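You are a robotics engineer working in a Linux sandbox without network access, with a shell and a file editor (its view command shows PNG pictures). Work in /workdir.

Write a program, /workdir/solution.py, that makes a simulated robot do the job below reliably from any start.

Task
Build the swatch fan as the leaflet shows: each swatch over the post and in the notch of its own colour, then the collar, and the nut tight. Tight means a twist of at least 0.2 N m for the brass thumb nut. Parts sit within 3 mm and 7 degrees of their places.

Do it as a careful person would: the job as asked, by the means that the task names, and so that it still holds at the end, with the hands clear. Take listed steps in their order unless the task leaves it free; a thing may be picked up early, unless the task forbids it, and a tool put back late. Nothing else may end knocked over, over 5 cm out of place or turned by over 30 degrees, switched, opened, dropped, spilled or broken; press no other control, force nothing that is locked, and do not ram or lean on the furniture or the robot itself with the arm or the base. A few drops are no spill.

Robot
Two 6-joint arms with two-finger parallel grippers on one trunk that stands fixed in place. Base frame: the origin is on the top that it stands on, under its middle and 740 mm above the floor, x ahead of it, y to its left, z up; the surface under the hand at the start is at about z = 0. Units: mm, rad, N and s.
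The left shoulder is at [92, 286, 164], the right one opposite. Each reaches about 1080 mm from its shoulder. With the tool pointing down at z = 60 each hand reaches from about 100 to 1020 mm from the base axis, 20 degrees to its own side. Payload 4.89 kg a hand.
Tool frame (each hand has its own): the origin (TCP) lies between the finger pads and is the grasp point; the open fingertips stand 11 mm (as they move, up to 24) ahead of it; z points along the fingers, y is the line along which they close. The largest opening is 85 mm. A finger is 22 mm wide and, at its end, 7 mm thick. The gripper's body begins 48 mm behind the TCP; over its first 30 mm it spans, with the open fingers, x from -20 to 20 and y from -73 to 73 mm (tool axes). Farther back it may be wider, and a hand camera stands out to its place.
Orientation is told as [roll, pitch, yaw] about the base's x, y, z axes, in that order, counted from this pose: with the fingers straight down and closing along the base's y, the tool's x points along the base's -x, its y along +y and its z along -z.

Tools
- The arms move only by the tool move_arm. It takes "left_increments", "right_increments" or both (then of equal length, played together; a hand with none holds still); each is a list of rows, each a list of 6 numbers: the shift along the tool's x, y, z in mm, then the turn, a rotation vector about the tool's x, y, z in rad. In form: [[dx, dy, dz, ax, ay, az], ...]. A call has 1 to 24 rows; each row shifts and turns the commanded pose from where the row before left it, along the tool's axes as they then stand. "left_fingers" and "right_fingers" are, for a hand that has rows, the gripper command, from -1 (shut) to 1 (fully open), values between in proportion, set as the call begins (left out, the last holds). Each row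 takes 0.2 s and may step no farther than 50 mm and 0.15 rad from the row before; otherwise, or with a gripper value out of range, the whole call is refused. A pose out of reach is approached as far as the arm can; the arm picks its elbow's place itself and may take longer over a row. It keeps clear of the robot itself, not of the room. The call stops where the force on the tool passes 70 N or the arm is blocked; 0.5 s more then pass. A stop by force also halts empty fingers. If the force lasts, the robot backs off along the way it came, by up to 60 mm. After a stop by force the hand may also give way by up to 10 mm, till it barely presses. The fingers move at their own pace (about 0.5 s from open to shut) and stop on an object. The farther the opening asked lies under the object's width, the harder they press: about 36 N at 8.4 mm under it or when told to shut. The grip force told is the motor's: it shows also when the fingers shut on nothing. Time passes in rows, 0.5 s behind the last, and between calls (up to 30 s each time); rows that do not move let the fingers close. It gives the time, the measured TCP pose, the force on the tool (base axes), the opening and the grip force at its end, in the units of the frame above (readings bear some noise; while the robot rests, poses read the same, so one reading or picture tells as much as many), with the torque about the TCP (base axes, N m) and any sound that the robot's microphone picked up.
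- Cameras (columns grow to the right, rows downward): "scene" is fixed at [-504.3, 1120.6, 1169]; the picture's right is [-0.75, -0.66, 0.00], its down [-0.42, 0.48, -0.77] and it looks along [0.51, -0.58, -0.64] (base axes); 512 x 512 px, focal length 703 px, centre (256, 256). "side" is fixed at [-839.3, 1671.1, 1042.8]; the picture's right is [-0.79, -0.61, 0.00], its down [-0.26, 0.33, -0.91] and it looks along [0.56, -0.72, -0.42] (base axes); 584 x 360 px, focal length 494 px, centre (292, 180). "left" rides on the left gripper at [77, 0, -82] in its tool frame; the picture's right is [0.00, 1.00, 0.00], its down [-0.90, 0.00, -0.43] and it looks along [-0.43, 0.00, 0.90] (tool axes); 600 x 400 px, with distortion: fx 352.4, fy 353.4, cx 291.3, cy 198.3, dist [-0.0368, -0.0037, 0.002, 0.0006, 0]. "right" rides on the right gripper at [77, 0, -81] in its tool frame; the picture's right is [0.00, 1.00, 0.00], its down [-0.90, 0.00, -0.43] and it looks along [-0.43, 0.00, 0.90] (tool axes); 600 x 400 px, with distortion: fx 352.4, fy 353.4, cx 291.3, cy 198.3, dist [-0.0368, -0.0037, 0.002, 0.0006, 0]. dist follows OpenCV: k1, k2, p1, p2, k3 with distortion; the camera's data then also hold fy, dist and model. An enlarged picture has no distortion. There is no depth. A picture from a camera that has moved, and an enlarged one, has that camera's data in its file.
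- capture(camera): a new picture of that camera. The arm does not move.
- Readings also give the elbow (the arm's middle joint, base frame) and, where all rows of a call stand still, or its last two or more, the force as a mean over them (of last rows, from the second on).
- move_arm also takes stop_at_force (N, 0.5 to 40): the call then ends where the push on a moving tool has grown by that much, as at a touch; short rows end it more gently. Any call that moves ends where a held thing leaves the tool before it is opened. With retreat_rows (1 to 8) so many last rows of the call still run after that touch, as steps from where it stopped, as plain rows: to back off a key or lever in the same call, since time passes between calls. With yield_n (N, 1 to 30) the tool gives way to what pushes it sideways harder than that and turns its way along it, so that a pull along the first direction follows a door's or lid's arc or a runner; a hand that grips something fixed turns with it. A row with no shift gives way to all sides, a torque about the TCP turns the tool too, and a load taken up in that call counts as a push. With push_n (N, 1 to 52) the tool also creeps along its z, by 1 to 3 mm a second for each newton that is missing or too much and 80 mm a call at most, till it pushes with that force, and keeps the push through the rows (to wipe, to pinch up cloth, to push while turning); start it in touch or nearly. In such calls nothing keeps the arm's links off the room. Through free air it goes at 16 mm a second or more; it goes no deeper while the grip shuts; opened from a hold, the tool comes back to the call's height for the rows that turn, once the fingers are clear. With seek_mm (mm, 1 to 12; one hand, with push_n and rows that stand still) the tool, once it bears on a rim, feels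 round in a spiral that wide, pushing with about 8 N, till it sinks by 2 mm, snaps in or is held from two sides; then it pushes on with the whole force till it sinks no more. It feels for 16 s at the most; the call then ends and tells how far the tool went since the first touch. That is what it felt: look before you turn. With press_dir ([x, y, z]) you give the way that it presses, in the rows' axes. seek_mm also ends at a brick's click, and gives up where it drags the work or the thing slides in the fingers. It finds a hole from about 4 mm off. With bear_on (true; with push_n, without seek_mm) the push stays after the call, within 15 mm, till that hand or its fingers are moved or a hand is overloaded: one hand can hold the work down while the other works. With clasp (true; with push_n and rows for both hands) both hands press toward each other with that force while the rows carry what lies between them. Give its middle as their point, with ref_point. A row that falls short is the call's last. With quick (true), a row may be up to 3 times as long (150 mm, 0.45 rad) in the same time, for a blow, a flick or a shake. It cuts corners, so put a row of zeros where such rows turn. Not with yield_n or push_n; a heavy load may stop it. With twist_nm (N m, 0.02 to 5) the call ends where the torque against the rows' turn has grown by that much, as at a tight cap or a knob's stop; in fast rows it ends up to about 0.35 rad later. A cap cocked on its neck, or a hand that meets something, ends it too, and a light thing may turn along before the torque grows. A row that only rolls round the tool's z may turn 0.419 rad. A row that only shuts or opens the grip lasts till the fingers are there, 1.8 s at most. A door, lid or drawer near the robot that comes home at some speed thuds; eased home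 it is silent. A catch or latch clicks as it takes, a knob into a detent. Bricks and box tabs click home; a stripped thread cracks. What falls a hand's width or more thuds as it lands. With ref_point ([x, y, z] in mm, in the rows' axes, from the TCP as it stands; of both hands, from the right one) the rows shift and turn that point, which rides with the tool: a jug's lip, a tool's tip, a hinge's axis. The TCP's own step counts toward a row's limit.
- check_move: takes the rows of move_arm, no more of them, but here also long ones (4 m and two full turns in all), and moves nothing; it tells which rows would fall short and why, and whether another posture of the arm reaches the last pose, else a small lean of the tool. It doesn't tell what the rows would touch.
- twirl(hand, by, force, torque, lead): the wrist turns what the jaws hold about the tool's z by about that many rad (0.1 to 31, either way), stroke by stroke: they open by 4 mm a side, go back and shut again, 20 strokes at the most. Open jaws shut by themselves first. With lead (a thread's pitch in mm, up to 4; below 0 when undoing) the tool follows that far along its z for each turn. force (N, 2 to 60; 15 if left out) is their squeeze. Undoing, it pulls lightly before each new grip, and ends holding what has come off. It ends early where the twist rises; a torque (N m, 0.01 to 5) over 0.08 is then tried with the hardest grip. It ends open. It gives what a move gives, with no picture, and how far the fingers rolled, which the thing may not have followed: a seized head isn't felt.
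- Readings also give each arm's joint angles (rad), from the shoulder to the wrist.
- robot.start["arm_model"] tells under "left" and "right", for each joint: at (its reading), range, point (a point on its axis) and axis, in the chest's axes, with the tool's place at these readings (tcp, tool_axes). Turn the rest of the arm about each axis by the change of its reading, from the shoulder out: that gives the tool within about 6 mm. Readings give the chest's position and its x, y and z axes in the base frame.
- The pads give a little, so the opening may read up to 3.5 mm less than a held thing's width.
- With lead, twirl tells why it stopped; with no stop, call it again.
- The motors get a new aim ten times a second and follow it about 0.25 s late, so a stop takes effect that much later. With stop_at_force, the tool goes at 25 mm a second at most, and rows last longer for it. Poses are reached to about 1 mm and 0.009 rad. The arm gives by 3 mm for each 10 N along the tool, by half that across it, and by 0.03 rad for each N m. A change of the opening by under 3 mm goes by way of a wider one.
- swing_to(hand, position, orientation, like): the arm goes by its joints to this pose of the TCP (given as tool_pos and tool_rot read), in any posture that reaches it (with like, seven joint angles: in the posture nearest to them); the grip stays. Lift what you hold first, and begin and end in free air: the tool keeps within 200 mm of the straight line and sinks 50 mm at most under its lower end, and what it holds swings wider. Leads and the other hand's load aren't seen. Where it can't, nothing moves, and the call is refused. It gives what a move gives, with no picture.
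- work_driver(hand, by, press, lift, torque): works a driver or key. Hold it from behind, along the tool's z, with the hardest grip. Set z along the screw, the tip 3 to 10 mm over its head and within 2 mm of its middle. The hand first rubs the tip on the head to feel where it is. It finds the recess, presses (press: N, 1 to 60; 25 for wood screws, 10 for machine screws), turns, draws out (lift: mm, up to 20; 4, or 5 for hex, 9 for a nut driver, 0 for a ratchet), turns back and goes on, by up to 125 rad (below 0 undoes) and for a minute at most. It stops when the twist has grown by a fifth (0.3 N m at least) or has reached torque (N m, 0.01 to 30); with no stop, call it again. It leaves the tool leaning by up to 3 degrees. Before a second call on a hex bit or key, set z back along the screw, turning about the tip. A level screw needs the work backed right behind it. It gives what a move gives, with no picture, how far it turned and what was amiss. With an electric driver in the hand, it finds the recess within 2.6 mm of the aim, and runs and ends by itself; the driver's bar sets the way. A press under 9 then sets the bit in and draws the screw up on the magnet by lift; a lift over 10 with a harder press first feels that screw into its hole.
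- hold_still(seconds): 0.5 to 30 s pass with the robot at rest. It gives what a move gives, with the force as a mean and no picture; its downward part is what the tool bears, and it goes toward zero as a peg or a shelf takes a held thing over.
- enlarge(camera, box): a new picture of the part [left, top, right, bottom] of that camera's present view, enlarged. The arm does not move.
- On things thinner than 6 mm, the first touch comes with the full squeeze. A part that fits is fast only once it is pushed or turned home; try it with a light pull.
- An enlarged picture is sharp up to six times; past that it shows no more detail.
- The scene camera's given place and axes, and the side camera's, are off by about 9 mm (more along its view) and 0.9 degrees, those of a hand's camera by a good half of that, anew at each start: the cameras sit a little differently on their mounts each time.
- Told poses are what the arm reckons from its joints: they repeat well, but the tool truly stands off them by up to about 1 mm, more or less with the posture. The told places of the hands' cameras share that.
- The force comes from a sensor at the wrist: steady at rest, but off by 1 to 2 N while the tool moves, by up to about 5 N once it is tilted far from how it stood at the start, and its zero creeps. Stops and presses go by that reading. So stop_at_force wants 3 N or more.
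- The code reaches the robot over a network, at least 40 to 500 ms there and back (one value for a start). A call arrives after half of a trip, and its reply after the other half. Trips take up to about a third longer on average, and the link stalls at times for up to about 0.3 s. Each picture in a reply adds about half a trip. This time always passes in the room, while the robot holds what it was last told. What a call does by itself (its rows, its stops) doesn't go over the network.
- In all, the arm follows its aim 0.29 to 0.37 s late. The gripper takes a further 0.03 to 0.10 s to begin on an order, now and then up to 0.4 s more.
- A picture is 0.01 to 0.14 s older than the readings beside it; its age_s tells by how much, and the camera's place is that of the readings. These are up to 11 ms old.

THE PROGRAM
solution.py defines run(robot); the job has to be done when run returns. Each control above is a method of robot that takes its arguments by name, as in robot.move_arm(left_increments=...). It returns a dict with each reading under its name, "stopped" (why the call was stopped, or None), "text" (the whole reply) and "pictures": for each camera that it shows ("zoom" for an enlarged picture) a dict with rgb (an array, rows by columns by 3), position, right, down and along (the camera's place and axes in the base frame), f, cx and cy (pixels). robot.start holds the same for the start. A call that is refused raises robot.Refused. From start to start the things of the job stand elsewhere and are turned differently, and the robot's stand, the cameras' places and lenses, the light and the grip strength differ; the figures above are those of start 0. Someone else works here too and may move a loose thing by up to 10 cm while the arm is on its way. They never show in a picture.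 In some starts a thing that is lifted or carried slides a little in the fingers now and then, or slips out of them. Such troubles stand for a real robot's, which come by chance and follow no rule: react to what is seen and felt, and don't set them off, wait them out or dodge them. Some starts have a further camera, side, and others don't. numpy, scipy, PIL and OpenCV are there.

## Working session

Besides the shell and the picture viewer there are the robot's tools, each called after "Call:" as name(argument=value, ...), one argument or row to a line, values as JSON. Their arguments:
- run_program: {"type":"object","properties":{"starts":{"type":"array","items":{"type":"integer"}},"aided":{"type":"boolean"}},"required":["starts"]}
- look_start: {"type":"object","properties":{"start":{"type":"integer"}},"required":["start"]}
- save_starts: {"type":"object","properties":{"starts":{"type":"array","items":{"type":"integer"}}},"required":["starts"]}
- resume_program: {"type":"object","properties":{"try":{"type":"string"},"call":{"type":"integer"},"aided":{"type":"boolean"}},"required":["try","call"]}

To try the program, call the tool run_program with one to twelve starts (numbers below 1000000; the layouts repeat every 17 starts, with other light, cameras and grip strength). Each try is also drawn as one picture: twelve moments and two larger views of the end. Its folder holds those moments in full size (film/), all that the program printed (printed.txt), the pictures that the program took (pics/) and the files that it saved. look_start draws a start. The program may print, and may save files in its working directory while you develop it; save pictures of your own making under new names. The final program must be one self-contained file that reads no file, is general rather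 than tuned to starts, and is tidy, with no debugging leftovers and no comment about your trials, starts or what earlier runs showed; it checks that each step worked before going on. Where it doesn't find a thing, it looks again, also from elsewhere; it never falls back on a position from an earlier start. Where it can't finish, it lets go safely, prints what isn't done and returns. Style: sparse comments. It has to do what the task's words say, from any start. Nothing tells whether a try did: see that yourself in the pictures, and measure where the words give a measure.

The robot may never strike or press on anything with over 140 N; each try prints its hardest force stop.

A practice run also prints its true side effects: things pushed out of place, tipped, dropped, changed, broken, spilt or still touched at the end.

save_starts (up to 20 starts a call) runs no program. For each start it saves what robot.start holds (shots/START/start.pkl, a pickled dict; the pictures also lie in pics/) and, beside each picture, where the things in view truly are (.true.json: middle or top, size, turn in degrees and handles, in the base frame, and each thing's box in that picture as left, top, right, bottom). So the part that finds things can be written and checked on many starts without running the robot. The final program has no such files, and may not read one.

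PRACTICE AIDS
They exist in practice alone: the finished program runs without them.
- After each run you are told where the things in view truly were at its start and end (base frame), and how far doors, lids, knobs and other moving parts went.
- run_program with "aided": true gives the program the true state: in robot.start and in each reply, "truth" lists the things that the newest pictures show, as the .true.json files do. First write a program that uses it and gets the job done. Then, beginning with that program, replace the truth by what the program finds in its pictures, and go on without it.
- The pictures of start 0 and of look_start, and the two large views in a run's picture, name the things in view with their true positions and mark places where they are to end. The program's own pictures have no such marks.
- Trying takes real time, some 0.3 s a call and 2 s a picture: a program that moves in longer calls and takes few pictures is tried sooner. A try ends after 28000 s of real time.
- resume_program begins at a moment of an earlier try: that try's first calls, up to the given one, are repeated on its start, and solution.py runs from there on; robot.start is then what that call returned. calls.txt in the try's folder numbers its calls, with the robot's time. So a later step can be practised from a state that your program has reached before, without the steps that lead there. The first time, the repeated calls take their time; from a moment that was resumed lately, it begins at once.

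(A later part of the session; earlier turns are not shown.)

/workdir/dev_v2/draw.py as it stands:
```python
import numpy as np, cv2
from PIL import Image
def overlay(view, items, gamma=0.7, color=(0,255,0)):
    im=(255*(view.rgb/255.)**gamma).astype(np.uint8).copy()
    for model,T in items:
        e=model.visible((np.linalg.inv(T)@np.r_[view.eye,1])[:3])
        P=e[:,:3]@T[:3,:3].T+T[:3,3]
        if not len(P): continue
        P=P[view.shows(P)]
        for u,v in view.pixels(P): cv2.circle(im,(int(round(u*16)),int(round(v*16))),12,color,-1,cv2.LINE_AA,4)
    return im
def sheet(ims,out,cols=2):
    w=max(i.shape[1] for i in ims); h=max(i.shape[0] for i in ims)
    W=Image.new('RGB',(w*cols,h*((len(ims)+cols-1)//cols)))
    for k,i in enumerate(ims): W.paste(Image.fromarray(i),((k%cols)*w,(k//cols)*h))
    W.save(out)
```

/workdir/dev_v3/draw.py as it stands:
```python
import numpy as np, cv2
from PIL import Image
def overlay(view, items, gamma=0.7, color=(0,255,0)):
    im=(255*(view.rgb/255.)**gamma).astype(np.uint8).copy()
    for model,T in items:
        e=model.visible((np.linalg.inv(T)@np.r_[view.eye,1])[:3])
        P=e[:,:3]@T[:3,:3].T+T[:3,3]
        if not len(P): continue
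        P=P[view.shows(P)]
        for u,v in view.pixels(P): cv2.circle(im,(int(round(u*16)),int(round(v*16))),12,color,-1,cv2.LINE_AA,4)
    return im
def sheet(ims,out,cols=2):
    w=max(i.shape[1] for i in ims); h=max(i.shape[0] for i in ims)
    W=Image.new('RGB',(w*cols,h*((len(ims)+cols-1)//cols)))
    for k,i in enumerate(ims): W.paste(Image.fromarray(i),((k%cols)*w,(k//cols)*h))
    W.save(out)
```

```bash
cd /workdir; cat dev/arm.py
```

```text
DOWN = np.diag([-1.0, 1.0, -1.0])
CAMERA = (76.9, 0.0, -81.9)
WRIST, SIDEWAYS, UPPER_ARM, FOREARM, TWIST_LIMIT = 242.0, 133.3, 425.0, 392.2, 3.02
CEILING, LEVEL, ROOM = 295.0, 112.0, 45.0
PITCH = 1.0
MAST = Model().block(ring(60, 0, 12), ring(60, 55, 12)).block(rect(-135, 76, -36, 36, 0), rect(-135, 76, -36, 36, 126))


class Setback(Exception):
    """A step went wrong, and may be tried again."""


def tool_rot(yaw, pitch=0.0):
    return about_z(yaw) @ turn([0, pitch, 0]) @ DOWN


def lean_of(axis):
    """The shortest turn that takes straight up to this axis."""
    v = np.cross(UP, axis)
    return v / max(norm(v), 1e-9) * math.atan2(norm(v), axis[2])


def tilt_of(axis):
    return math.acos(np.clip(axis[2], -1, 1))


def yaw_of(rot):
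    level = turn(-lean_of(rot[:, 2])) @ rot
    return math.atan2(level[1, 0], level[0, 0])


def apart(a, b):
    return norm(a[:3, 3] - b[:3, 3]), norm(rotvec(a[:3, :3].T @ b[:3, :3]))


def alike(a, b):
    gap, angle = apart(a, b)
    return gap < 20 and angle < 0.2


def tip_ahead(width):
    return math.sqrt(57.5 ** 2 - (width / 2 - 6.6) ** 2) - 33.6


def pad_model(width):
    m, tip, facing = Model(1.0), tip_ahead(width), unit(np.array([1.0, 0, -1]))
    for s in (-1, 1):
        face, inner, outer = s * (width / 2 + np.array([0.12, 1.39, 6.46]))
        rear, bend = tip - 37.8, tip - 5.5
        m.lines([(11.17, inner, bend), (11.17, inner, rear), (11.17, outer, rear), (11.17, outer, bend)], facing)
        m.lines([(-11.17, face, rear), (-11.17, face, bend)], facing)
        m.lines([(-5.6, face, tip), (5.6, face, tip)], facing)
        m.lines([(10.17, face, tip - 2.36), (10.17, outer, tip - 2.36)], facing)
    return m


def hand_model(width):
    m, tip = Model(), tip_ahead(width)
    for s in (-1, 1):
        for x, out, z0, z1 in ((11.6, 7.5, tip - 39, tip + 0.5), (8, 14, tip - 39, tip - 8), (20, 75, -70, tip - 36)):
            y = sorted((s * (width / 2 - 0.3), s * (width / 2 + out)))
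            m.block(rect(-x, x, *y, z0), rect(-x, x, *y, z1))
    return m


@cache
def hand_points(width):
    """Points on the outside of the fingers, the gripper's body, the camera and the wrist."""
    tip = tip_ahead(width)
    layers = [(5.6, 0, 7, 0), (11, 0, 7, 3), (11, 0, 14, 9), (11, 0, 16, 20), (14, 0, 28, 38), (20, 0, 55, 60)]
    points = [(x, s * (width / 2 + y), tip - back) for half, y0, y1, back in layers for s in (-1, 1)
              for x in np.linspace(-half, half, 5) for y in np.linspace(y0, y1, 4)]
    points += [(x, y, z) for z, x0 in ((-66, 60), (-80, -75), (-115, -75)) for x in np.linspace(x0, 105, 7) for y in (-25, 0, 25)]
    return np.vstack([points, ring(45, -90, 12), ring(45, -150, 12), ring(60, -WRIST, 12)])


def pinched(rot, point, width, depth):
    """The pose of a tool turned by rot whose pads close on this point and reach below it by depth."""
    down = -rot[2]
    edge = 11 * (abs(down[0]) + down[2])
    return frame(rot, point) @ frame(pos=(11 - tip_ahead(width)) * UP - (edge - depth) * down)


class Arm:
    """pose is where the tool stands, aim where it was told to go, camera the camera's frame on the tool."""

    def __init__(self, robot, side):
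        self.robot, self.side = robot, side
        self.out = 1.0 if side == "left" else -1.0
        self.base = np.array(robot.start["arm_model"][side]["point"][0]) + robot.start["chest position"]
        self.room, self.front = ROOM, 400.0
        self.bias = np.zeros(3)
        self.read(robot.start)
        self.aim = self.pose
        self.lens = View(robot.start["pictures"][side])
        self.white = self.lens.white
        told = inv(self.pose) @ self.lens.told
        self.camera = self.nominal = frame(told[:3, :3], CAMERA + told[:3, 2] * (told[:3, 2] @ (told[:3, 3] - CAMERA)))
        self.camera_fit, self.camera_wanted = 0.0, 0.9
        self.load = self.held = self.grasp = None
        self.crowded, self.blocked = False, []

    def read(self, reply):
        side = self.side
        rot = Rotation.from_euler("xyz", reply[side + "_tool_rot"]).as_matrix() @ DOWN
        self.pose = frame(rot, self.bias + reply[side + "_tool_pos"])
        self.width = reply[side + "_width"]
        self.reply = reply

    def call(self, control, **arguments):
        try:
            return getattr(self.robot, control)(**arguments)
        except self.robot.Refused as refusal:
            raise Setback(f"{control} was refused: {refusal}") from refusal

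    def heading(self, T):
        d = (T[:3, 3] - WRIST * T[:3, 2] - self.base)[:2]
        return math.atan2(d[1], d[0]) + self.out * math.asin(min(1.0, SIDEWAYS / norm(d)))

    def twist(self, T):
        return wrap(yaw_of(T[:3, :3] @ DOWN) - self.heading(T))

    def radius(self, T):
        return norm((T[:3, 3] - WRIST * T[:3, 2] - self.base)[:2])

    def outreach(self, T):
        """How far the elbow or the wrist stands out beside the arm's base; infinite where the joints fall short."""
        ahead = math.sqrt(max(self.radius(T) ** 2 - SIDEWAYS ** 2, 0)) - 100
        rise = T[2, 3] - WRIST * T[2, 2] - self.base[2]
        stretch = math.hypot(ahead, rise)
        if ahead < 35 or not 125 < stretch < 795 or abs(self.twist(T)) > TWIST_LIMIT:
            return math.inf
        bend = math.acos((UPPER_ARM ** 2 + stretch ** 2 - FOREARM ** 2) / (2 * UPPER_ARM * stretch))
        elbow = UPPER_ARM * math.cos(math.atan2(rise, ahead) + bend)
        return max(d * self.out * math.sin(self.heading(T)) for d in (elbow, ahead))

    def reaches(self, T, slack=0.0):
        """Whether the arm has room for this pose, with the hand clear of the mast and of the leaflet beyond the work."""
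        if self.outreach(T) > self.room + slack or sum(alike(T, goal) for goal in self.blocked) > 1:
            return False
        points = carry(T, hand_points(40))
        return np.max(points @ [1, 0, -0.5]) < self.front + slack and MAST.room(points) > 0

    def can(self, poses):
        poses = [T for T in poses if sum(apart(T, self.aim)) > 0.01]
        slack = 10 + np.clip(self.outreach(self.aim) - self.room, 0, 600)
        if not all(self.reaches(T, slack) for T in poses):
            return False
        try:
            reply = self.robot.check_move(**{self.side + "_increments": self.rows(poses or [self.aim], 2000, math.pi)})
        except self.robot.Refused:
            return False
        self.crowded |= "other arm" in reply["text"]
        return "fall short" not in reply["text"]

    def rows(self, poses, step, swing=0.14):
        """The arm takes shifts only to a tenth of a millimetre, so each row makes up for the rounding before it."""
        rows, at = [], self.aim
        for a, b in zip([self.aim] + poses, poses):
            shift, spin = (b - a)[:3, 3], rotvec(a[:3, :3].T @ b[:3, :3])
            n = max(1, math.ceil(norm(shift) / step), math.ceil(norm(spin) / swing))
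            for share in np.arange(1, n + 1) / n:
                on = inv(at) @ frame(a[:3, :3] @ turn(share * spin), a[:3, 3] + share * shift)
                rows.append(np.r_[on[:3, 3].round(1), rotvec(on[:3, :3]).round(4)].tolist())
                at = at @ frame(turn(rows[-1][3:]), rows[-1][:3])
        return rows

    def play(self, poses, step=40.0, swing=0.14, rest=1, **options):
        """Goes through these poses; tells whether the tool got there unhindered."""
        goal = poses[-1] if poses else self.aim
        rows = self.rows(poses, step, swing) + [[0.0] * 6] * rest
        for i in range(0, len(rows), 24):
            self.read(self.call("move_arm", **{self.side + "_increments": rows[i:i + 24]}, **options))
            if self.reply["stopped"]:
                break
        gap, angle = apart(self.pose, goal)
        arrived = gap < 6 + 0.02 * norm((goal - self.aim)[:3, 3]) and angle < 0.05 and not self.reply["stopped"]
        line = (goal - self.aim)[:3, 3]
        if arrived:
            self.aim = goal
        elif len(poses) == 1 and angle < 0.05 and line.any() and "stop_at_force" in options:
            self.aim = shifted(goal, unit(line) * (unit(line) @ (self.pose - goal)[:3, 3]))
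        else:
            self.aim = self.pose
        if self.load and self.width < max(self.grasp - 4.5, 0.4 * self.grasp):
            part, self.load = self.load, None
            part.T = self.pose @ self.held
            part.T[2, 3] = 20
            raise Setback(f"the {part.name} slipped out of the fingers")
        return arrived

    def move(self, poses, step=40.0, **options):
        if not self.play(poses, step, **options):
            raise Setback(f"the {self.side} arm did not get through")

    def trust(self, share):
        """Takes this share of the gap between aim and pose as an error in the aim, the rest as the joints' sticking."""
        lag = rotvec(self.pose[:3, :3] @ self.aim[:3, :3].T)
        self.aim = frame(turn(share * lag) @ self.aim[:3, :3], self.aim[:3, 3] + share * (self.pose - self.aim)[:3, 3])

    def outside(self, pos):
        """This place, moved to where the hand can turn clear of the mast, the arm's base and what stands ahead."""
        near = max(240, self.base[0] + math.sqrt(max(310 ** 2 - (pos[1] - self.base[1]) ** 2, 0)))
        far = max(near, self.front + 0.5 * pos[2] - 115)
        places = [np.r_[x, pos[1:]] for x in np.linspace(np.clip(pos[0], near, far), far, 8)]
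        return min(places, key=lambda p: max(self.room, self.outreach(self.posed(p, np.zeros(3), 0.0))))

    def posed(self, pos, lean, twist):
        rot = turn(lean)
        return frame(rot @ tool_rot(self.heading(frame(rot @ DOWN, pos)) + twist), pos)

    def route(self, b):
        """Up, out from the robot, across while the wrist turns within its range, in again and down."""
        a, points = self.aim, np.vstack([hand_points(40)] + ([carry(self.held, self.load.outline)] if self.load else []))
        level = max(LEVEL, *(88 - np.min(points @ T[2, :3]) for T in (a, b)))
        up, over = (shifted(T, UP * max(0.0, level - T[2, 3])) for T in (a, b))
        if norm((over - up)[:2, 3]) < 70 and abs(self.twist(over) - self.twist(up)) < 0.5:
            return [up, over, b]
        ends = []
        for T in (up, over):
            pos = self.outside(T[:3, 3])
            twist = self.twist(T) + self.heading(T) - self.heading(frame(T[:3, :3], pos))
            ends.append(np.r_[pos, lean_of(-T[:3, 2]), np.clip(twist, -2.9, 2.9)])
        return [up, *(self.posed(self.outside(x[:3]), x[3:6], x[6]) for x in np.linspace(*ends, 5)), over, b]

    def travel(self, T):
        up, *across, over, _ = self.route(T)
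        if not self.play([up, up, *across, over, over, T], rest=2):
            self.blocked.append(T)
            raise Setback(f"the {self.side} arm was held up on its way")

    def reach_any(self, poses):
        """Goes to the first of these poses that the arm can get to."""
        for T in poses:
            if self.can(self.route(T)):
                self.travel(T)
                return True
        return False

    def berths(self):
        """Poses out of the other arm's way."""
        found = []
        for heading in self.out * np.array([0.5, 1.85, 0.25, 0.0]):
            ways = [(r, heading - self.out * math.asin(SIDEWAYS / r)) for r in (420, 350)]
            poses = [frame(tool_rot(heading), np.r_[(self.base + r * about_z(a)[:, 0])[:2], 250]) for r, a in ways]
            found += [T for T in poses if self.reaches(T)][:1]
        return found

    def park(self, anew=False):
        """Goes to a berth, or on to the next one."""
        berths = self.berths()
        here = [i for i, T in enumerate(berths) if apart(self.aim, T)[0] < 5]
        if here and anew:
            self.reach_any(berths[here[0] + 1:] + berths[:here[0]])
        if not here and not self.reach_any(berths):
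            raise Setback(f"the {self.side} arm cannot get out of the way")

    def rise(self, axis):
        """Up along this axis; an empty hand first backs off along its fingers."""
        if self.aim[2, 3] < LEVEL - 1:
            clear = self.aim @ frame(pos=[0, 0, 0 if self.load else -12])
            self.move([clear, shifted(clear, axis * max(0, LEVEL - clear[2, 3]))], step=12)

    def fingers(self, width):
        self.play([], rest=3, **{self.side + "_fingers": float(np.clip(width / 42.5 - 1, -1, 1))})

    def twirl(self, by, torque):
        """Screws on by up to this angle; tells whether the twist rose."""
        self.read(self.call("twirl", hand=self.side, by=by, lead=PITCH, torque=torque))
        self.aim = self.pose
        return "twist" in (self.reply["stopped"] or "")

    def torque(self):
        return -np.dot(self.reply[self.side + "_moment"], self.pose[:3, 2])

    def wrench(self, least, most):
        """Turns the nut bit by bit till it bears the most twist, or the fingers slip past the least; returns what it bore."""
        idle = []
        for _ in range(4):
            self.play([])
            idle.append(self.torque())
        self.fingers(0)
        felt, borne = [0.0, 0.0, 0.0], 0.0
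        while len(felt) < 50 and borne < most and (borne < least or felt[-1] > borne - 0.08):
            self.play([self.aim @ frame(about_z(0.025))], swing=0.01, rest=2, push_n=6)
            felt.append(self.torque() - np.mean(idle))
            borne = max(borne, np.mean(felt[-3:]))
        self.fingers(self.width + 12)
        self.aim = self.pose
        return borne

    def look(self, points=None, margin=0.0, at_load=False):
        """A picture of the whole view, or enlarged on these points."""
        mount = inv(self.nominal) @ self.camera
        if points is None:
            view = View(self.call("capture", camera=self.side)["pictures"][self.side], mount)
            self.white = view.white
        else:
            points, T, size = np.atleast_2d(points), self.pose @ self.camera, self.lens.size
            px = self.lens.pixels(points, T)
            pad = margin * self.lens.f[0] / norm(points.mean(0) - T[:3, 3])
            half = size * np.clip(np.max((np.ptp(px, axis=0) / 2 + pad) / size), 1 / 12, 0.5)
            mid = np.clip((px.min(0) + px.max(0)) / 2, half, size - half)
            box = [int(round(v)) for v in np.r_[mid - half, mid + half]]
            view = View(self.call("enlarge", camera=self.side, box=box)["pictures"]["zoom"], mount, self.white)
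        seen = view.told @ inv(self.nominal)
        self.bias, self.pose = self.bias + (seen - self.pose)[:3, 3], seen
        view.cover.add(hand_model(self.width), self.pose)
        if self.load and not at_load:
            view.cover.add(self.load.model, self.pose @ self.held, 0)
        return view

    def ready(self):
        """Opens an empty hand for a look, and learns the camera's mount till that is known well."""
        if not self.load:
            if self.width < 80:
                self.fingers(85)
            if self.camera_fit < self.camera_wanted:
                self.camera_wanted -= 0.015
                self.find_camera()

    def viewpoints(self, points, cover, unlike=None):
        """Poses that show these points above the fingers, the handiest first; from another side than the view unlike."""
        sight = self.camera[:3, 3] + 300 * unit(self.camera[:3, :3] @ [0, -0.17, 1])
        target, found = points.mean(0), []
        for pitch in (0.0, -0.3, 0.35, 0.7):
            for yaw in np.arange(12) * math.pi / 6:
                rot = tool_rot(yaw, pitch)
                T = frame(rot, target - rot @ sight)
                eye = (T @ self.camera)[:3, 3]
                same = unit(unlike.eye - target) @ unit(eye - target) if unlike else 0.0
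                if same < 0.92 and T[2, 3] < CEILING and self.reaches(T):
                    cost = 8 * abs(pitch) + 50 * max(0, same - 0.78) + 16 * cover.hides(points + 3 * UP, eye).mean()
                    found.append((cost + abs(self.twist(T) - self.twist(self.aim)), T))
        return [T for _, T in sorted(found, key=lambda f: f[0])]

    def find_camera(self):
        """Finds how the camera sits on its mount from pictures of the open fingers."""
        pads, spread = pad_model(self.width), [6, 6, 6, 0.015, 0.015, 0.015]
        wide = self.look()
        wide.cover = Model()
        guesses = slide(wide, pads, [shifted(self.pose, d * wide.T[:3, 2]) for d in range(-28, 29, 2)], 20, keep=8)
        guesses = [fit([wide], pads, T, spread, (1.5, 1, 0.7, 0.5, 0.4))[0] for T, _ in guesses]
        corners = pads.edges[:, :3]
        views = [self.look(carry(guesses[0], corners[s * corners[:, 1] > 0]), 6) for s in (-1, 1)]
        for view in views:
            view.cover = Model()
        T, quality = best(fit(views, pads, T, spread, (0.8, 0.6, 0.4, 0.3, 0.3)) for T in guesses)
        if quality > self.camera_fit:
            self.camera, self.camera_fit = inv(T) @ view.T, quality

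    def align(self, views, thing):
        """The fingers leave the camera's pitch a little open; two views of one thing settle it."""
        tools = [view.T @ inv(self.camera) for view in views]

        def seen(pitch):
            for view, tool in zip(views, tools):
                view.T = tool @ frame(turn([0, pitch, 0])) @ self.camera
            return fit(views, thing.model, thing.T, thing.spread, pivot=thing.pivot, slack=0.1)

        pitches = np.linspace(-0.018, 0.018, 13)
        pitch = np.average(pitches, weights=[math.exp(30 * seen(pitch)[1]) for pitch in pitches])
        T, quality = seen(pitch)
        if quality > thing.sure:
            thing.T, self.camera = T, frame(turn([0, pitch, 0])) @ self.camera
```

```bash
cd /workdir; cat dev/core.py
```

```text
import copy
import math
from functools import cache, cached_property
from itertools import product

import cv2
import numpy as np
from scipy.spatial.transform import Rotation

UP = np.array([0.0, 0.0, 1.0])
HUES = dict(red=(-5, 16), orange=(27, 13), yellow=(50, 12), green=(119, 35), blue=(224, 24), purple=(278, 26),
            brass=(44, 12))
TINTS = list(HUES) + ["pale", "dark"]
inv = np.linalg.inv
norm = np.linalg.norm


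def unit(v):
    return v / norm(v, axis=-1, keepdims=True)


def wrap(a):
    return (a + math.pi) % (2 * math.pi) - math.pi


def best(scored):
    return max(scored, key=lambda pair: pair[1], default=(None, 0.0))


def ramp(x, zero, one):
    return np.clip((x - zero) / (one - zero), 0, 1)


def turn(vector):
    return cv2.Rodrigues(np.asarray(vector, float))[0]


def about_z(angle):
    return turn([0, 0, angle])


def frame(rot=np.eye(3), pos=(0, 0, 0)):
    T = np.eye(4)
    T[:3, :3], T[:3, 3] = rot, pos
    return T


def nudged(T, pivot, shift=(0, 0, 0), spin=(0, 0, 0)):
    return T @ frame(turn(spin), np.add(pivot, shift)) @ frame(pos=np.negative(pivot))


def shifted(T, by):
    return frame(T[:3, :3], T[:3, 3] + by)


def rotvec(rot):
    return Rotation.from_matrix(rot).as_rotvec()


def attitude(yaw_pitch):
    return Rotation.from_euler("ZY", yaw_pitch)


def carry(T, points):
    return np.asarray(points, float) @ T[:3, :3].T + T[:3, 3]


def ring(radius, z, n=24, phase=0.0):
    a = phase + np.arange(n) * 2 * math.pi / n
    return np.c_[radius * np.cos(a), radius * np.sin(a), np.full(n, float(z))]


def flat(corners, z):
    return np.c_[np.asarray(corners, float), np.full(len(corners), float(z))]


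def rect(x0, x1, y0, y1, z):
    return flat([(x0, y0), (x1, y0), (x1, y1), (x0, y1)], z)


class Model:
    """Convex solids, and samples of their edges: point, direction, the two faces' normals, crease, weight, tint.

    A view that shows less weight of edges than least bears it out only in part.
    """

    def __init__(self, step=1.2, least=0.0):
        self.step, self.least = step, least
        self.edges = np.zeros((0, 15))
        self.solids = []

    def edge(self, a, b, n1, n2, weight, tint=-1):
        n = max(1, int(norm(b - a) / self.step))
        points = a + (b - a) * ((np.arange(n) + 0.5) / n)[:, None]
        rest = np.r_[unit(b - a), n1, n2, float(tint < 0 and n1 @ n2 < 0.8), weight, tint]
        return np.c_[points, np.tile(rest, (n, 1))]

    def block(self, low, high):
        """A solid that is only in the way."""
        return self.solid(low, high, (0, 0, 0))

    def solid(self, low, high, weights=(1, 1, 1), tint=-1):
        """A prism or frustum between two anticlockwise rings; weights for its low, side and high edges."""
        n = len(low)
        sides = unit(np.cross(np.roll(low, -1, 0) - low, high - low))
        top = unit(np.cross(high - high.mean(0), np.roll(high, -1, 0) - high.mean(0)).sum(0))
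        rows = [self.edges]
        for i in range(n):
            j = (i + 1) % n
            for a, b, other, w in ((low[i], low[j], -top, weights[0]), (low[i], high[i], sides[i - 1], weights[1]),
                                   (high[i], high[j], top, weights[2])):
                if w:
                    rows.append(self.edge(a, b, sides[i], other, w, tint))
        self.edges = np.vstack(rows)
        normals = np.vstack([sides, top, -top])
        offsets = np.sum(normals * np.vstack([low, high[0], low[0]]), 1)
        self.solids.append((normals, offsets, np.vstack([low, high])))
        return self

    def body(self, low, high, colour, weight):
        """A coloured solid, of which only the outline counts."""
        return self.solid(low, high, (weight,) * 3, TINTS.index(colour))

    def lines(self, corners, facing, weight=1.0):
        for a, b in zip(corners[:-1], corners[1:]):
            rows = self.edge(np.array(a, float), np.array(b, float), facing, facing, weight)
            rows[:, 12] = 1.0
            self.edges = np.vstack([self.edges, rows])
        return self

    def circle(self, radius, z, weight=1.0, facing=UP):
        points = ring(radius, z, 32)
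        return self.lines(np.vstack([points, points[:1]]), facing, weight)

    def add(self, other, T=np.eye(4), weight=1.0):
        e = other.edges.copy()
        e[:, :3] = carry(T, e[:, :3])
        e[:, 3:12] = (e[:, 3:12].reshape(-1, 3) @ T[:3, :3].T).reshape(-1, 9)
        e[:, 13] *= weight
        self.edges = np.vstack([self.edges, e[e[:, 13] > 0]])
        for normals, offsets, corners in other.solids:
            normals = normals @ T[:3, :3].T
            self.solids.append((normals, offsets + normals @ T[:3, 3], carry(T, corners)))
        return self

    def hides(self, points, eye):
        ray = eye - points
        way = unit(ray)
        hidden = np.zeros(len(points), bool)
        for normals, offsets, corners in self.solids:
            middle = (corners.min(0) + corners.max(0)) / 2
            radius, gap = norm(corners - middle, axis=1).max(), eye - middle
            i = np.flatnonzero((gap @ gap - (way @ gap) ** 2 < radius ** 2) & ~hidden)
            if len(i):
                slope = ray[i] @ normals.T
                slope[np.abs(slope) < 1e-9] = 1e-9
                t = (offsets - 0.02 - (points[i] + 0.25 * way[i]) @ normals.T) / slope
                hidden[i] = np.where(slope < 0, t, 0).max(1) < np.where(slope > 0, t, 1).min(1)
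        return hidden

    def room(self, points):
        """Roughly how far these points keep from the solids."""
        return min(((points @ normals.T - offsets).max(1).min() for normals, offsets, _ in self.solids), default=math.inf)

    def visible(self, eye):
        e = self.edges
        ray = eye - e[:, :3]
        a, b = np.sum(ray * e[:, 6:9], 1) > 0, np.sum(ray * e[:, 9:12], 1) > 0
        e = e[(a != b) | (a & b & (e[:, 12] > 0))]
        return e[~self.hides(e[:, :3], eye)]


class View:
    """A picture with its camera; mount is the correction of the told camera frame."""

    def __init__(self, pic, mount=np.eye(4), white=None):
        self.rgb = np.ascontiguousarray(pic["rgb"])
        self.f = np.array([pic["f"], pic.get("fy", pic["f"])], float)
        self.c = np.array([pic["cx"], pic["cy"]], float)
        if pic.get("dist") is not None:
            K = np.array([[self.f[0], 0, self.c[0]], [0, self.f[1], self.c[1]], [0, 0, 1]])
            self.rgb = cv2.undistort(self.rgb, K, np.asarray(pic["dist"], float))
        u, _, v = np.linalg.svd(np.array([pic["right"], pic["down"], pic["along"]], float).T)
        self.told = frame(u @ v, pic["position"])
        self.T = self.told @ mount
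        self.cover = Model()
        self.white = self.grey_level() if white is None else white
        self.size = np.array(self.rgb.shape[1::-1])
        self.smooth = cv2.GaussianBlur(np.sqrt(self.rgb.astype(np.float32) / 255 + 0.01), (0, 0), 0.9)
        self.grain = np.median(norm((self.smooth[2:] - self.smooth[:-2])[::3, ::3], axis=2)) / 2 + 2e-4

    def grey_level(self):
        px = self.rgb[::4, ::4].reshape(-1, 3) + 1.0
        level = px.mean(1)
        grey = (level >= np.percentile(level, 40)) & (px.min(1) > 0.55 * px.max(1))
        return np.median(px[grey] / level[grey, None], 0) * np.median(level[grey]) if grey.any() else np.full(3, 128.0)

    @cached_property
    def tints(self):
        """How much each pixel shows of each of TINTS; last, whether it is in open view."""
        balanced = cv2.GaussianBlur((self.rgb / self.white).astype(np.float32), (0, 0), 0.8)
        hue, saturation, value = cv2.split(cv2.cvtColor(balanced, cv2.COLOR_RGB2HSV))
        vivid = ramp(saturation, 0.2, 0.45) * ramp(value, 0.25, 0.45)
        layers = [vivid * ramp(abs((hue - mid + 180) % 360 - 180), wide, 0.6 * wide) for mid, wide in HUES.values()]
        layers += [ramp(value, 0.6, 1.3) * ramp(saturation, 0.45, 0.25), ramp(value, 0.75, 0.35)]
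        clear = np.zeros(hue.shape, np.float32)
        clear[1:-1, 1:-1] = 1
        for _, _, corners in self.cover.solids:
            cv2.fillConvexPoly(clear, cv2.convexHull(self.pixels(corners).astype(np.int32)), 0)
        return np.dstack(layers + [np.ones_like(clear)]) * clear[..., None]

    def among(self, scene):
        view = copy.copy(self)
        view.tints = self.tints
        view.cover = Model().add(self.cover).add(scene)
        return view

    @property
    def eye(self):
        return self.T[:3, 3]

    def pixels(self, points, T=None):
        T = self.T if T is None else T
        d = (np.asarray(points, float) - T[:3, 3]) @ T[:3, :3]
        return self.c + self.f * d[..., :2] / np.maximum(d[..., 2:], 1.0) - 0.5

    def ray(self, pixel):
        d = (np.asarray(pixel, float) + 0.5 - self.c) / self.f
        return np.concatenate([d, np.ones(d.shape[:-1] + (1,))], -1) @ self.T[:3, :3].T

    def on_level(self, pixel, z):
        d = self.ray(pixel)
        return self.eye + d * (z - self.eye[2]) / d[..., 2:]

    def scale(self, point):
        return self.f[0] / norm(self.eye - point)

    def frames(self, points, margin=3):
        px = self.pixels(points)
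        return np.all((px >= margin) & (px < self.size - margin), 1)

    def shows(self, points, margin=3):
        return self.frames(points, margin) & ~self.cover.hides(points, self.eye)

    def tint(self, px, layer):
        u, v = np.moveaxis(np.clip(px + 0.5, 0, self.size - 1).astype(int), -1, 0)
        return self.tints[v, u, layer]

    def sample(self, px):
        px = px.astype(np.float32)
        return cv2.remap(self.smooth, px[..., 0], px[..., 1], cv2.INTER_LINEAR, borderMode=cv2.BORDER_REPLICATE)


def match_edges(view, model, T, reach):
    """For each visible edge sample, the nearest strong picture edge within reach (mm)."""
    e = model.visible(carry(inv(T), view.eye))
    e = e[view.frames(carry(T, e[:, :3]))]
    hidden = view.cover.hides(carry(T, e[:, :3]), view.eye)
    wanted, e = e[:, 13] @ (1 - 0.5 * hidden), e[~hidden]
    if len(e) < 3:
        return None
    points = carry(T, e[:, :3])
    px = view.pixels(points)
    along, out = (unit(view.pixels(points + 0.2 * d @ T[:3, :3].T) - px + 1e-9) for d in (e[:, 3:6], e[:, 6:9] + e[:, 9:12]))
    across = along[:, ::-1] * [1, -1]
    across *= np.where(np.sum(across * out, 1, keepdims=True) < 0, -1, 1)
    scale = view.scale(points.mean(0))
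    span = int(max(2.5, reach * scale)) + 2
    steps = np.arange(-span, span + 1.0)
    line = px[:, None] + steps[None, :, None] * across[:, None]
    wide = max(1.0, 0.2 * scale)
    profile = sum(view.sample(line + k * wide * along[:, None]) for k in (-1, -0.5, 0, 0.5, 1)) / 5
    grad = norm(profile[:, 2:] - profile[:, :-2], axis=2) / 2
    mid = grad[:, 1:-1]
    peak = (mid >= grad[:, :-2]) & (mid >= grad[:, 2:]) & (mid > 2 * view.grain)
    trust = np.ones(mid.shape)
    if (tinted := e[:, 14] >= 0).any():
        beyond = line[tinted, 2:-2] + max(3.0, 0.5 * scale) * across[tinted, None]
        trust[tinted] = 1 - 0.8 * view.tint(beyond, e[tinted, 14:].astype(int))
    score = peak * trust * np.sqrt(mid) * np.exp(-0.9 * (steps[2:-2] / (span - 1.5)) ** 2)
    k, i = score.argmax(1), np.arange(len(e))
    a, b, c = grad[i, k], grad[i, k + 1], grad[i, k + 2]
    shift = steps[k + 2] + (0.5 * (a - c) / np.minimum(a - 2 * b + c, -1e-9)).clip(-0.5, 0.5)
    strength = (score[i, k] > 0) * trust[i, k] * ramp(b, 1.5 * view.grain, 6 * view.grain + 0.008)
    return dict(view=view, points=e[:, :3], across=across, found=px + shift[:, None] * across, scale=scale,
                weight=e[:, 13] * strength, share=e[:, 13] * np.minimum(2 * strength, 1), wanted=wanted)


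def solve(errors, weights, spread, offset, soft):
    """Robust Gauss-Newton; spread and offset give a prior on each unknown."""
    x = np.zeros(len(spread))
    r0 = errors(x)
    h = np.minimum(spread, 1.0) * 1e-3
    J = np.array([(errors(np.eye(len(x))[i] * h[i]) - r0) / h[i] for i in range(len(x))]).T
    for _ in range(6):
        w = weights / (1 + ((r0 + J @ x) / soft) ** 2) ** 2 / (2 * soft) ** 2
        H = J.T @ (J * w[:, None]) + np.diag(spread ** -2.0)
        x = -np.linalg.solve(H, J.T @ (w * r0) + offset * spread ** -2.0)
    return x


def fit(views, model, T, spread, reaches=(3, 2, 1.2, 0.7, 0.4, 0.3), pivot=(0, 0, 0), slack=1e-3):
    """The pose of a model from its edges, and the share of them that the pictures bear out; a view may be off by slack."""
    spread = np.r_[spread, np.full(2 * len(views), slack)]
    total = np.zeros(len(spread))

    def moved(x):
        return nudged(T, pivot, x[:3], x[3:6])

    def shift(x, i):
        return views[i].T[:3, :2] @ (total + x)[6 + 2 * i:8 + 2 * i]

    def errors(x):
        return np.concatenate([np.sum((views[i].pixels(carry(moved(x), m["points"]) + shift(x, i)) - m["found"]) * m["across"], 1)
                               / m["scale"] for i, m in matches.items()])

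    for reach in reaches:
        matches = {i: m for i, view in enumerate(views) if (m := match_edges(view, model, shifted(T, shift(0, i)), reach))}
        if not matches:
            return T, 0.0
        weights, shares, scales = (np.hstack([m[key] for m in matches.values()]) for key in ("weight", "share", "scale"))
        x = solve(errors, weights, spread, total, max(0.5 * reach, 0.8 / scales.min()))
        good = np.abs(errors(x)) < max(0.2, 0.7 / scales.min())
        T, total = moved(x), total + x
    wanted = sum(max(model.least, matches[i]["wanted"] if i in matches else 0) for i in range(len(views)))
    return T, float(shares @ good / wanted)


def slide(view, model, poses, reach, keep=1):
    """The best of these poses with their scores, each also shifted across the picture by up to reach (mm)."""
    scale = max(view.scale(T[:3, 3]) for T in poses)
    shrink = min(1.0, 2.0 / scale)
    small = cv2.resize(view.smooth, None, fx=shrink, fy=shrink, interpolation=cv2.INTER_AREA)
    gx, gy = (cv2.Sobel(small, cv2.CV_32F, a, 1 - a) / 8 for a in (1, 0))
    soft = 3 * np.median(np.hypot(gx, gy)) + 0.004
    span = int(reach * scale * shrink) + 1
    maps = []
    for a in np.arange(12) * math.pi / 12:
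        across = norm(gx * math.cos(a) + gy * math.sin(a), axis=2)
        along = norm(gy * math.cos(a) - gx * math.sin(a), axis=2)
        response = cv2.GaussianBlur((across - along) / (np.hypot(across, along) + soft), (0, 0), 1.0)
        maps.append(np.pad(response, span))
    found = []
    for T in poses:
        e = model.visible(carry(inv(T), view.eye))
        points = carry(T, e[:, :3])
        seen = view.shows(points, 1.5 / shrink)
        if seen.sum() < 12:
            continue
        px = view.pixels(points[seen])
        along = view.pixels(points[seen] + 0.2 * e[seen, 3:6] @ T[:3, :3].T) - px
        bins = np.round(np.arctan2(-along[:, 0], along[:, 1]) * 12 / math.pi).astype(int) % 12
        score = np.zeros((2 * span + 1,) * 2, np.float32)
        for (u, v), b, w in zip(np.round((px + 0.5) * shrink - 0.5).astype(int), bins, e[seen, 13]):
            score += w * maps[b][v:v + 2 * span + 1, u:u + 2 * span + 1]
        v, u = np.unravel_index(score.argmax(), score.shape)
        mid = points[seen].mean(0)
        depth = (mid - view.eye) @ view.T[:3, 2]
        moved = view.eye + depth * view.ray(view.pixels(mid) + np.array([u - span, v - span]) / shrink)
        found.append((shifted(T, moved - mid), score[v, u] / (e[seen, 13].sum() + 10)))
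    return sorted(found, key=lambda f: -f[1])[:keep]


def likeness(views, probes, x):
    """How well each pose (x, y, z, yaw, pitch) puts the probes (x, y, z, tint, weight) on their tints."""
    points = probes[:, :3] @ attitude(x[:, 3:]).as_matrix().transpose(0, 2, 1) + x[:, None, :3]
    tint, weight = probes[:, 3].astype(int), probes[:, 4]
    got, wanted = 0.0, 0.3 * weight.clip(0).sum()
    for view in views:
        px = view.pixels(points)
        got, wanted = got + view.tint(px, tint) @ weight, wanted + view.tint(px, -1) @ weight.clip(0)
    return got / wanted


def search(views, probes, heights, tilt, allowed):
    """The pose whose colours the views bear out best, among the places that allowed() admits, and its score."""
    rng = np.random.default_rng(0)
    mid = np.median(probes[probes[:, 4] > 0, :3], 0)
    probes = probes - np.r_[mid, 0, 0]
    vivid = probes[(probes[:, 4] > 0) & (probes[:, 3] < len(HUES))]
    low, high = np.add(heights, mid[2])
    seeds = [np.zeros((0, 5))]
    for view in views:
        for tint in np.unique(vivid[:, 3]):
            spots, anchors = np.argwhere(view.tints[..., int(tint)] > 0.5)[:, ::-1], vivid[vivid[:, 3] == tint, :3]
            if len(spots) > 8:
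                n = 5000 * len(anchors) // len(vivid)
                angles = np.c_[rng.uniform(-math.pi, math.pi, n), tilt * rng.uniform(-1, 1, n) ** 3]
                offset = attitude(angles).apply(rng.choice(anchors, n))
                level = low + (high - low) * rng.random((n, 1)) ** 2 + offset[:, 2:]
                seeds.append(np.c_[view.on_level(rng.choice(spots, n), level) - offset, angles])
    x = np.vstack(seeds)
    for step in (8, 6, 4, 3, 2, 1.5, 1, 0.5, 0):
        x = x[allowed(x[:, :3]) & (x[:, 2] >= low) & (x[:, 2] <= high) & (abs(x[:, 4]) <= tilt)]
        if not len(x):
            return None, 0.0
        score = np.concatenate([likeness(views, probes, x[i:i + 2000]) for i in range(0, len(x), 2000)])
        top = x[np.argsort(-score)[:int(15 + 15 * step)]]
        noise = rng.normal(size=(1500, 5)) * step * [1, 1, 0, 0.015, 0.015 * (tilt > 0)]
        x = rng.choice(top, 1500) + noise
        x[:, :3] += unit(x[:, :3] - views[0].eye) * rng.normal(size=(1500, 1)) * 1.5 * step
        x = np.vstack([top, x])
    return frame(attitude(top[0, 3:]).as_matrix(), top[0, :3]) @ frame(pos=-mid), float(score.max())


def holes(view, z, keep=40):
    """Places on this level where a small dark spot lies in an even ring, the clearest first."""
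    steps = np.arange(-420.0, 421.0)
    grid = np.dstack([*np.meshgrid(steps, steps), np.zeros((len(steps),) * 2)]) + view.on_level(view.size / 2, z)
    px = view.pixels(grid)
    grey = view.sample(px).mean(2)
    band = cv2.circle(np.zeros((15, 15), np.uint8), (7, 7), 7, 1)
    low, high = cv2.erode(grey, band), cv2.dilate(grey, band)
    score = (low - cv2.GaussianBlur(grey, (0, 0), 1.5)) / (high - low + 0.25 * low)
    peaks = (score > 0.1) & (score == cv2.dilate(score, np.ones((15, 15))))
    places = grid[peaks][np.argsort(-score[peaks])]
    return places[view.shows(places, 6)][:keep] if len(places) else places
```

```bash
cd /workdir; ls runs/046_start67 | head -150; ls runs/046_start67/pics | head -30; cat dev/hooks.py
```

```text
calls.txt
dbg_001_stand_m1.jpg
dbg_002_stand_m2.jpg
dbg_003_red.jpg
dbg_004_red.jpg
dbg_005_red_approach.jpg
dbg_006_red_sight.jpg
dbg_007_stand_sight.jpg
dbg_008_red.jpg
dbg_009_red.jpg
dbg_010_orange.jpg
dbg_011_orange.jpg
dbg_012_orange_approach.jpg
dbg_013_orange_sight.jpg
dbg_014_stand_sight.jpg
dbg_015_orange.jpg
dbg_016_orange.jpg
dbg_017_yellow.jpg
dbg_018_yellow.jpg
dbg_019_yellow_approach.jpg
dbg_020_yellow_sight.jpg
dbg_021_stand_sight.jpg
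dbg_022_yellow.jpg
dbg_023_yellow.jpg
dbg_024_green.jpg
dbg_025_green.jpg
dbg_026_green_approach.jpg
dbg_027_green_sight.jpg
dbg_028_stand_sight.jpg
dbg_029_green.jpg
dbg_030_green.jpg
dbg_031_blue.jpg
dbg_032_blue.jpg
dbg_033_blue_approach.jpg
dbg_034_blue_sight.jpg
dbg_035_stand_sight.jpg
dbg_036_blue.jpg
dbg_037_blue.jpg
dbg_038_purple.jpg
dbg_039_purple.jpg
dbg_040_purple_approach.jpg
dbg_041_purple_sight.jpg
dbg_042_stand_sight.jpg
dbg_043_purple.jpg
dbg_044_purple.jpg
dbg_045_collar_m1.jpg
dbg_046_collar_m2.jpg
dbg_047_collar_m1.jpg
dbg_048_collar_m2.jpg
dbg_049_collar_m1.jpg
dbg_050_collar_m1.jpg
dbg_051_collar_m2.jpg
dbg_052_collar_approach.jpg
dbg_053_stand_m1.jpg
dbg_054_stand_m2.jpg
dbg_055_collar_m1.jpg
dbg_056_collar_m2.jpg
dbg_057_collar_m1.jpg
dbg_058_collar_m2.jpg
dbg_059_collar_approach.jpg
dbg_060_stand_m1.jpg
dbg_061_stand_m2.jpg
dbg_062_collar_m1.jpg
dbg_063_collar_m2.jpg
dbg_064_collar_approach.jpg
dbg_065_stand_m1.jpg
dbg_066_stand_m2.jpg
dbg_067_collar_m1.jpg
dbg_068_collar_m2.jpg
dbg_069_collar_approach.jpg
dbg_070_collar_sight.jpg
dbg_071_collar_sight.jpg
dbg_072_collar_sight.jpg
dbg_073_collar_sight.jpg
dbg_074_collar_sight.jpg
dbg_075_collar_sight.jpg
dbg_076_stand_sight.jpg
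dbg_077_collar_m1.jpg
dbg_078_collar_m2.jpg
dbg_079_stand_m1.jpg
dbg_080_stand_m2.jpg
dbg_081_collar_m1.jpg
dbg_082_collar_m2.jpg
dbg_083_collar_approach.jpg
dbg_084_collar_sight.jpg
dbg_085_collar_sight.jpg
dbg_086_collar_sight.jpg
dbg_087_collar_sight.jpg
dbg_088_collar_sight.jpg
dbg_089_collar_sight.jpg
dbg_090_stand_sight.jpg
dbg_091_collar_m1.jpg
dbg_092_collar_m2.jpg
dbg_093_stand_m1.jpg
dbg_094_stand_m2.jpg
dbg_095_collar_m1.jpg
dbg_096_collar_m2.jpg
dbg_097_collar_approach.jpg
dbg_098_collar_sight.jpg
dbg_099_collar_sight.jpg
dbg_100_collar_sight.jpg
dbg_101_collar_sight.jpg
dbg_102_collar_sight.jpg
dbg_103_collar_sight.jpg
dbg_104_stand_sight.jpg
dbg_105_collar_m1.jpg
dbg_106_collar_m2.jpg
dbg_107_stand_m1.jpg
dbg_108_stand_m2.jpg
dbg_109_collar_m1.jpg
dbg_110_collar_m2.jpg
dbg_111_collar_approach.jpg
dbg_112_collar_sight.jpg
dbg_113_collar_sight.jpg
dbg_114_collar_sight.jpg
dbg_115_collar_sight.jpg
dbg_116_collar_sight.jpg
dbg_117_collar_sight.jpg
dbg_118_stand_sight.jpg
dbg_119_stand_m1.jpg
dbg_120_stand_m2.jpg
dbg_121_collar_m1.jpg
dbg_122_collar_m2.jpg
dbg_123_collar_approach.jpg
dbg_124_collar_sight.jpg
dbg_125_stand_sight.jpg
dbg_126_collar_m1.jpg
dbg_127_collar_m2.jpg
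dbg_128_stand_m1.jpg
dbg_129_stand_m2.jpg
dbg_130_collar_m1.jpg
dbg_131_collar_m2.jpg
dbg_132_collar_approach.jpg
dbg_133_stand_m1.jpg
dbg_134_stand_m2.jpg
dbg_135_collar_m1.jpg
dbg_136_collar_m1.jpg
dbg_137_collar_m2.jpg
dbg_138_collar_approach.jpg
dbg_139_collar_sight.jpg
dbg_140_stand_sight.jpg
dbg_141_collar_m1.jpg
dbg_142_collar_m2.jpg
dbg_143_stand_m1.jpg
dbg_144_stand_m2.jpg
dbg_145_collar_m1.jpg
dbg_146_collar_m2.jpg
dbg_147_collar_approach.jpg
dbg_148_collar_sight.jpg
dbg_149_stand_sight.jpg
000_left.json
000_left.png
000_right.json
000_right.png
000_scene.json
000_scene.png
000_side.json
000_side.png
011_right.json
011_right.png
012_zoom.json
012_zoom.png
013_zoom.json
013_zoom.png
014_right.json
014_right.png
018_right.json
018_right.png
024_left.json
024_left.png
025_zoom.json
025_zoom.png
026_zoom.json
026_zoom.png
027_left.json
027_left.png
031_left.json
031_left.png
038_zoom.json
038_zoom.png


# ---- dev hooks ----
import pickle, time, traceback
from PIL import Image
exec(open("/workdir/dev/draw.py").read())
np.set_printoptions(precision=2, suppress=True, linewidth=200)
DEV = dict(n=0, truth={}, calls=0, t=0.0, job=None)
def six(T): return f"{T[:3,3]} {np.degrees(rotvec(T[:3,:3]))}"
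def log(*a): print(f"[{DEV['calls']} {DEV['t']:.0f}s]", *a)
class Spy:
    def __init__(s, r): s.r = r; s.start = r.start; s.Refused = r.Refused
    def __getattr__(s, n):
        def f(**k):
            DEV["calls"] += 1
            o = getattr(s.r, n)(**k)
            DEV["t"] = o.get("t", DEV["t"])
            if n in ("capture", "enlarge"): DEV["truth"].update({t["name"]: t for t in o.get("truth", [])})
            if o.get("stopped") and "force on the tool changed" not in o["stopped"]: log("STOP", n, o["stopped"][:200])
            if n == "check_move" and "fall short" in o["text"] and VERBOSE > 1: log("check", o["text"][:260].replace("\n", " | "))
            return o
        return f
VERBOSE = 1
def err(thing, T):
    key = {"collar": "steel collar", "nut": "brass thumb nut", "stand": "swatch stand"}.get(thing.name, thing.name)
    t = DEV["truth"].get(key)
    if t is None or T is None: return ""
    c = (36.5, 0, 34) if thing.name == "stand" else (61, 0, 3) if "swatch" in thing.name else (0, 0, thing.height / 2)
    return f"err {carry(T, c) - t['centre']}"
def save(views, items, tag):
    DEV["n"] += 1
    sheet([overlay(v, items) for v in views], f"dbg_{DEV['n']:03d}_{tag.split()[0]}.jpg", len(views))
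def wrap_(cls, name):
    def deco(g):
        f = getattr(cls, name)
        setattr(cls, name, lambda *a, **k: g(f, *a, **k))
    return deco
@wrap_(Thing, "match")
def _(f, s, views, scene):
    t0 = time.process_time(); T0 = s.T; T, q = f(s, views, scene)
    save([v.among(scene) for v in views], [(s.model, T0 if T is None else T)], s.name + f"_m{len(views)}")
    log(f"#{DEV['n']} match {s.name} x{len(views)} q={q:.2f}", six(T) if T is not None else None, err(s, T), "OVERTURNED" * int(getattr(s, "overturned", False)), f"cpu {time.process_time()-t0:.1f}")
    if len(views) > 1 or q < s.sure + 0.1: pickle.dump((s.name, T0, T, q, dict(DEV['truth']), {t.name: t.T for t in DEV['job'].known()}, [{k: x for k, x in v.__dict__.items() if k not in ("smooth", "tints", "cover")} | {"solids": v.cover.solids} for v in views], scene.solids), open(f"m_{DEV['n']:03d}.pkl", "wb"))
    return T, q
_near = Thing.near
def near_(s, views, T, *a, **k):
    P, q = _near(s, views, T, *a, **k)
    who = traceback.extract_stack()[-2].name
    if who in ("approach", "sight"):
        save(views, [(s.model, P)], s.name.split()[0] + "_" + who); log(f"#{DEV['n']} {who} {s.name} q={q:.2f} moved", six(inv(T) @ P))
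    return P, q
Thing.near = near_
@wrap_(Job, "find")
def _(f, s, things, views):
    t0 = time.process_time(); old = [t.T for t in things]; f(s, things, views)
    log("find", len(views), "views", [(t.name, "missing" if t.T is o else err(t, t.T) or t.T[:3, 3]) for t, o in zip(things, old)], f"cpu {time.process_time()-t0:.1f}")
@wrap_(Job, "explore")
def _(f, s):
    f(s); log("explored", [(t.name, "missing" if t.T is None else err(t, t.T) or t.T[:3, 3]) for t in [s.stand] + s.swatches], np.round(s.span), [(round(a.room), round(a.front)) for a in s.arms])
@wrap_(Arm, "find_camera")
def _(f, s):
    f(s); log("camera", s.side, round(s.camera_fit, 2), six(inv(s.nominal) @ s.camera))
@wrap_(Arm, "align")
def _(f, s, views, thing):
    old = s.camera; f(s, views, thing); log("align", s.side, six(s.camera @ inv(old)), six(thing.T), err(thing, thing.T))
@wrap_(Job, "plan")
def _(f, s, part, *leans):
    t0 = time.process_time(); arm, grip = f(s, part, *leans); log("plan", part.name, arm.side, six(grip @ frame(DOWN)), f"twist {arm.twist(part.T @ grip):.2f} cpu {time.process_time()-t0:.1f}"); return arm, grip
@wrap_(Arm, "play")
def _(f, s, poses, *a, **k):
    ok = f(s, poses, *a, **k); job = DEV["job"]
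    if "stop_at_force" in k and s.load: log("   down", (inv(job.stand.T @ s.load.seat) @ s.pose @ s.held)[:3, 3], "free" if ok else "stop")
    elif not ok: log("   not arrived", s.side, apart(s.pose, poses[-1]) if poses else "", (s.reply["stopped"] or "")[:150])
    return ok
for cls_ in (Swatch, Washer):
    @wrap_(cls_, "sits")
    def _(f, s, off):
        ok = f(s, off)
        if norm(off[:3, 3]) < 25 and traceback.extract_stack()[-4].name == "mount": log("sits", s.name, ok, six(off))
        return ok
@wrap_(Job, "set_down")
def _(f, s, arm):
    part = arm.load; log("set down", part.name, six(arm.held)); t0 = time.process_time(); f(s, arm); log("   laid at", six(part.T), f"cpu {time.process_time()-t0:.1f}")
@wrap_(Job, "turn_over")
def _(f, s, arm, way):
    log("turn over", arm.side, six(way[0] @ frame(DOWN)), six(way[-1] @ frame(DOWN))); f(s, arm, way)
@wrap_(Job, "__init__")
def _(f, s, robot):
    f(s, robot); DEV["job"] = s
def dump_state(job, name):
    pickle.dump(dict(things={t.name: t.T for t in [job.stand] + job.swatches + [job.collar, job.nut]}, loose=[t.name for t in job.loose], span=job.span, homes=job.homes,
        arms=[{k: getattr(a, k) for k in ("aim", "bias", "camera", "nominal", "camera_fit", "camera_wanted", "room", "front", "white")} for a in job.arms],
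        lens=[{k: x for k, x in a.lens.__dict__.items() if k in ("f", "c", "size")} for a in job.arms], active=job.arms.index(job.active), calls=DEV["calls"]), open(name, "wb"))
@wrap_(Job, "mount")
def _(f, s, part):
    log("=====", part.name); dump_state(s, f"state_{part.name.split()[0]}.pkl"); f(s, part)
    if part is s.nut: dump_state(s, "state_screw.pkl")
@wrap_(Arm, "twirl")
def _(f, s, *a):
    r = f(s, *a); log("twirl", s.side, s.reply.get("fingers rolled"), s.reply.get("strokes"), s.reply["stopped"], f"twist {s.twist(s.pose):.2f}"); return r
@wrap_(Arm, "wrench")
def _(f, s, *a):
    c = DEV["calls"]; r = f(s, *a); log("wrench", a, round(r, 3), "calls", DEV["calls"] - c); return r
@wrap_(Job, "pick")
def _(f, s, part):
    f(s, part); log("   holding", s.active.width, "grip N", s.active.reply[s.active.side + "_gripper_force"])
@wrap_(Job, "review")
def _(f, s):
    old = Thing.resembles
    def res(t, views, T):
        if t is not s.stand: log("review", t.name, likeness(views, t.lies[-1][0], np.r_[T[:3, 3], Rotation.from_matrix(T[:3, :3]).as_euler("ZYX")[:2]][None]))
        return old(t, views, T)
    Thing.resembles = res; f(s)
_run = run
def run(robot):
    import builtins, io
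    out, real = open("log.txt", "w"), builtins.print
    def quiet(*a, **k):
        real(*a, **k, file=out); out.flush()
        if not str(a[0]).startswith("["): real(f"[{DEV['calls']}]", *a, **k)
    globals()["print"] = quiet
    _run(Spy(robot)); log("end; cpu", round(time.process_time()))
_fit = fit
def fit(views, model, *a, **k):
    T, q = _fit(views, model, *a, **k)
    if traceback.extract_stack()[-2].name in ("sight", "inspect"): log(f"   {traceback.extract_stack()[-2].name} stand fit q={q:.2f}", six(T))
    return T, q
```

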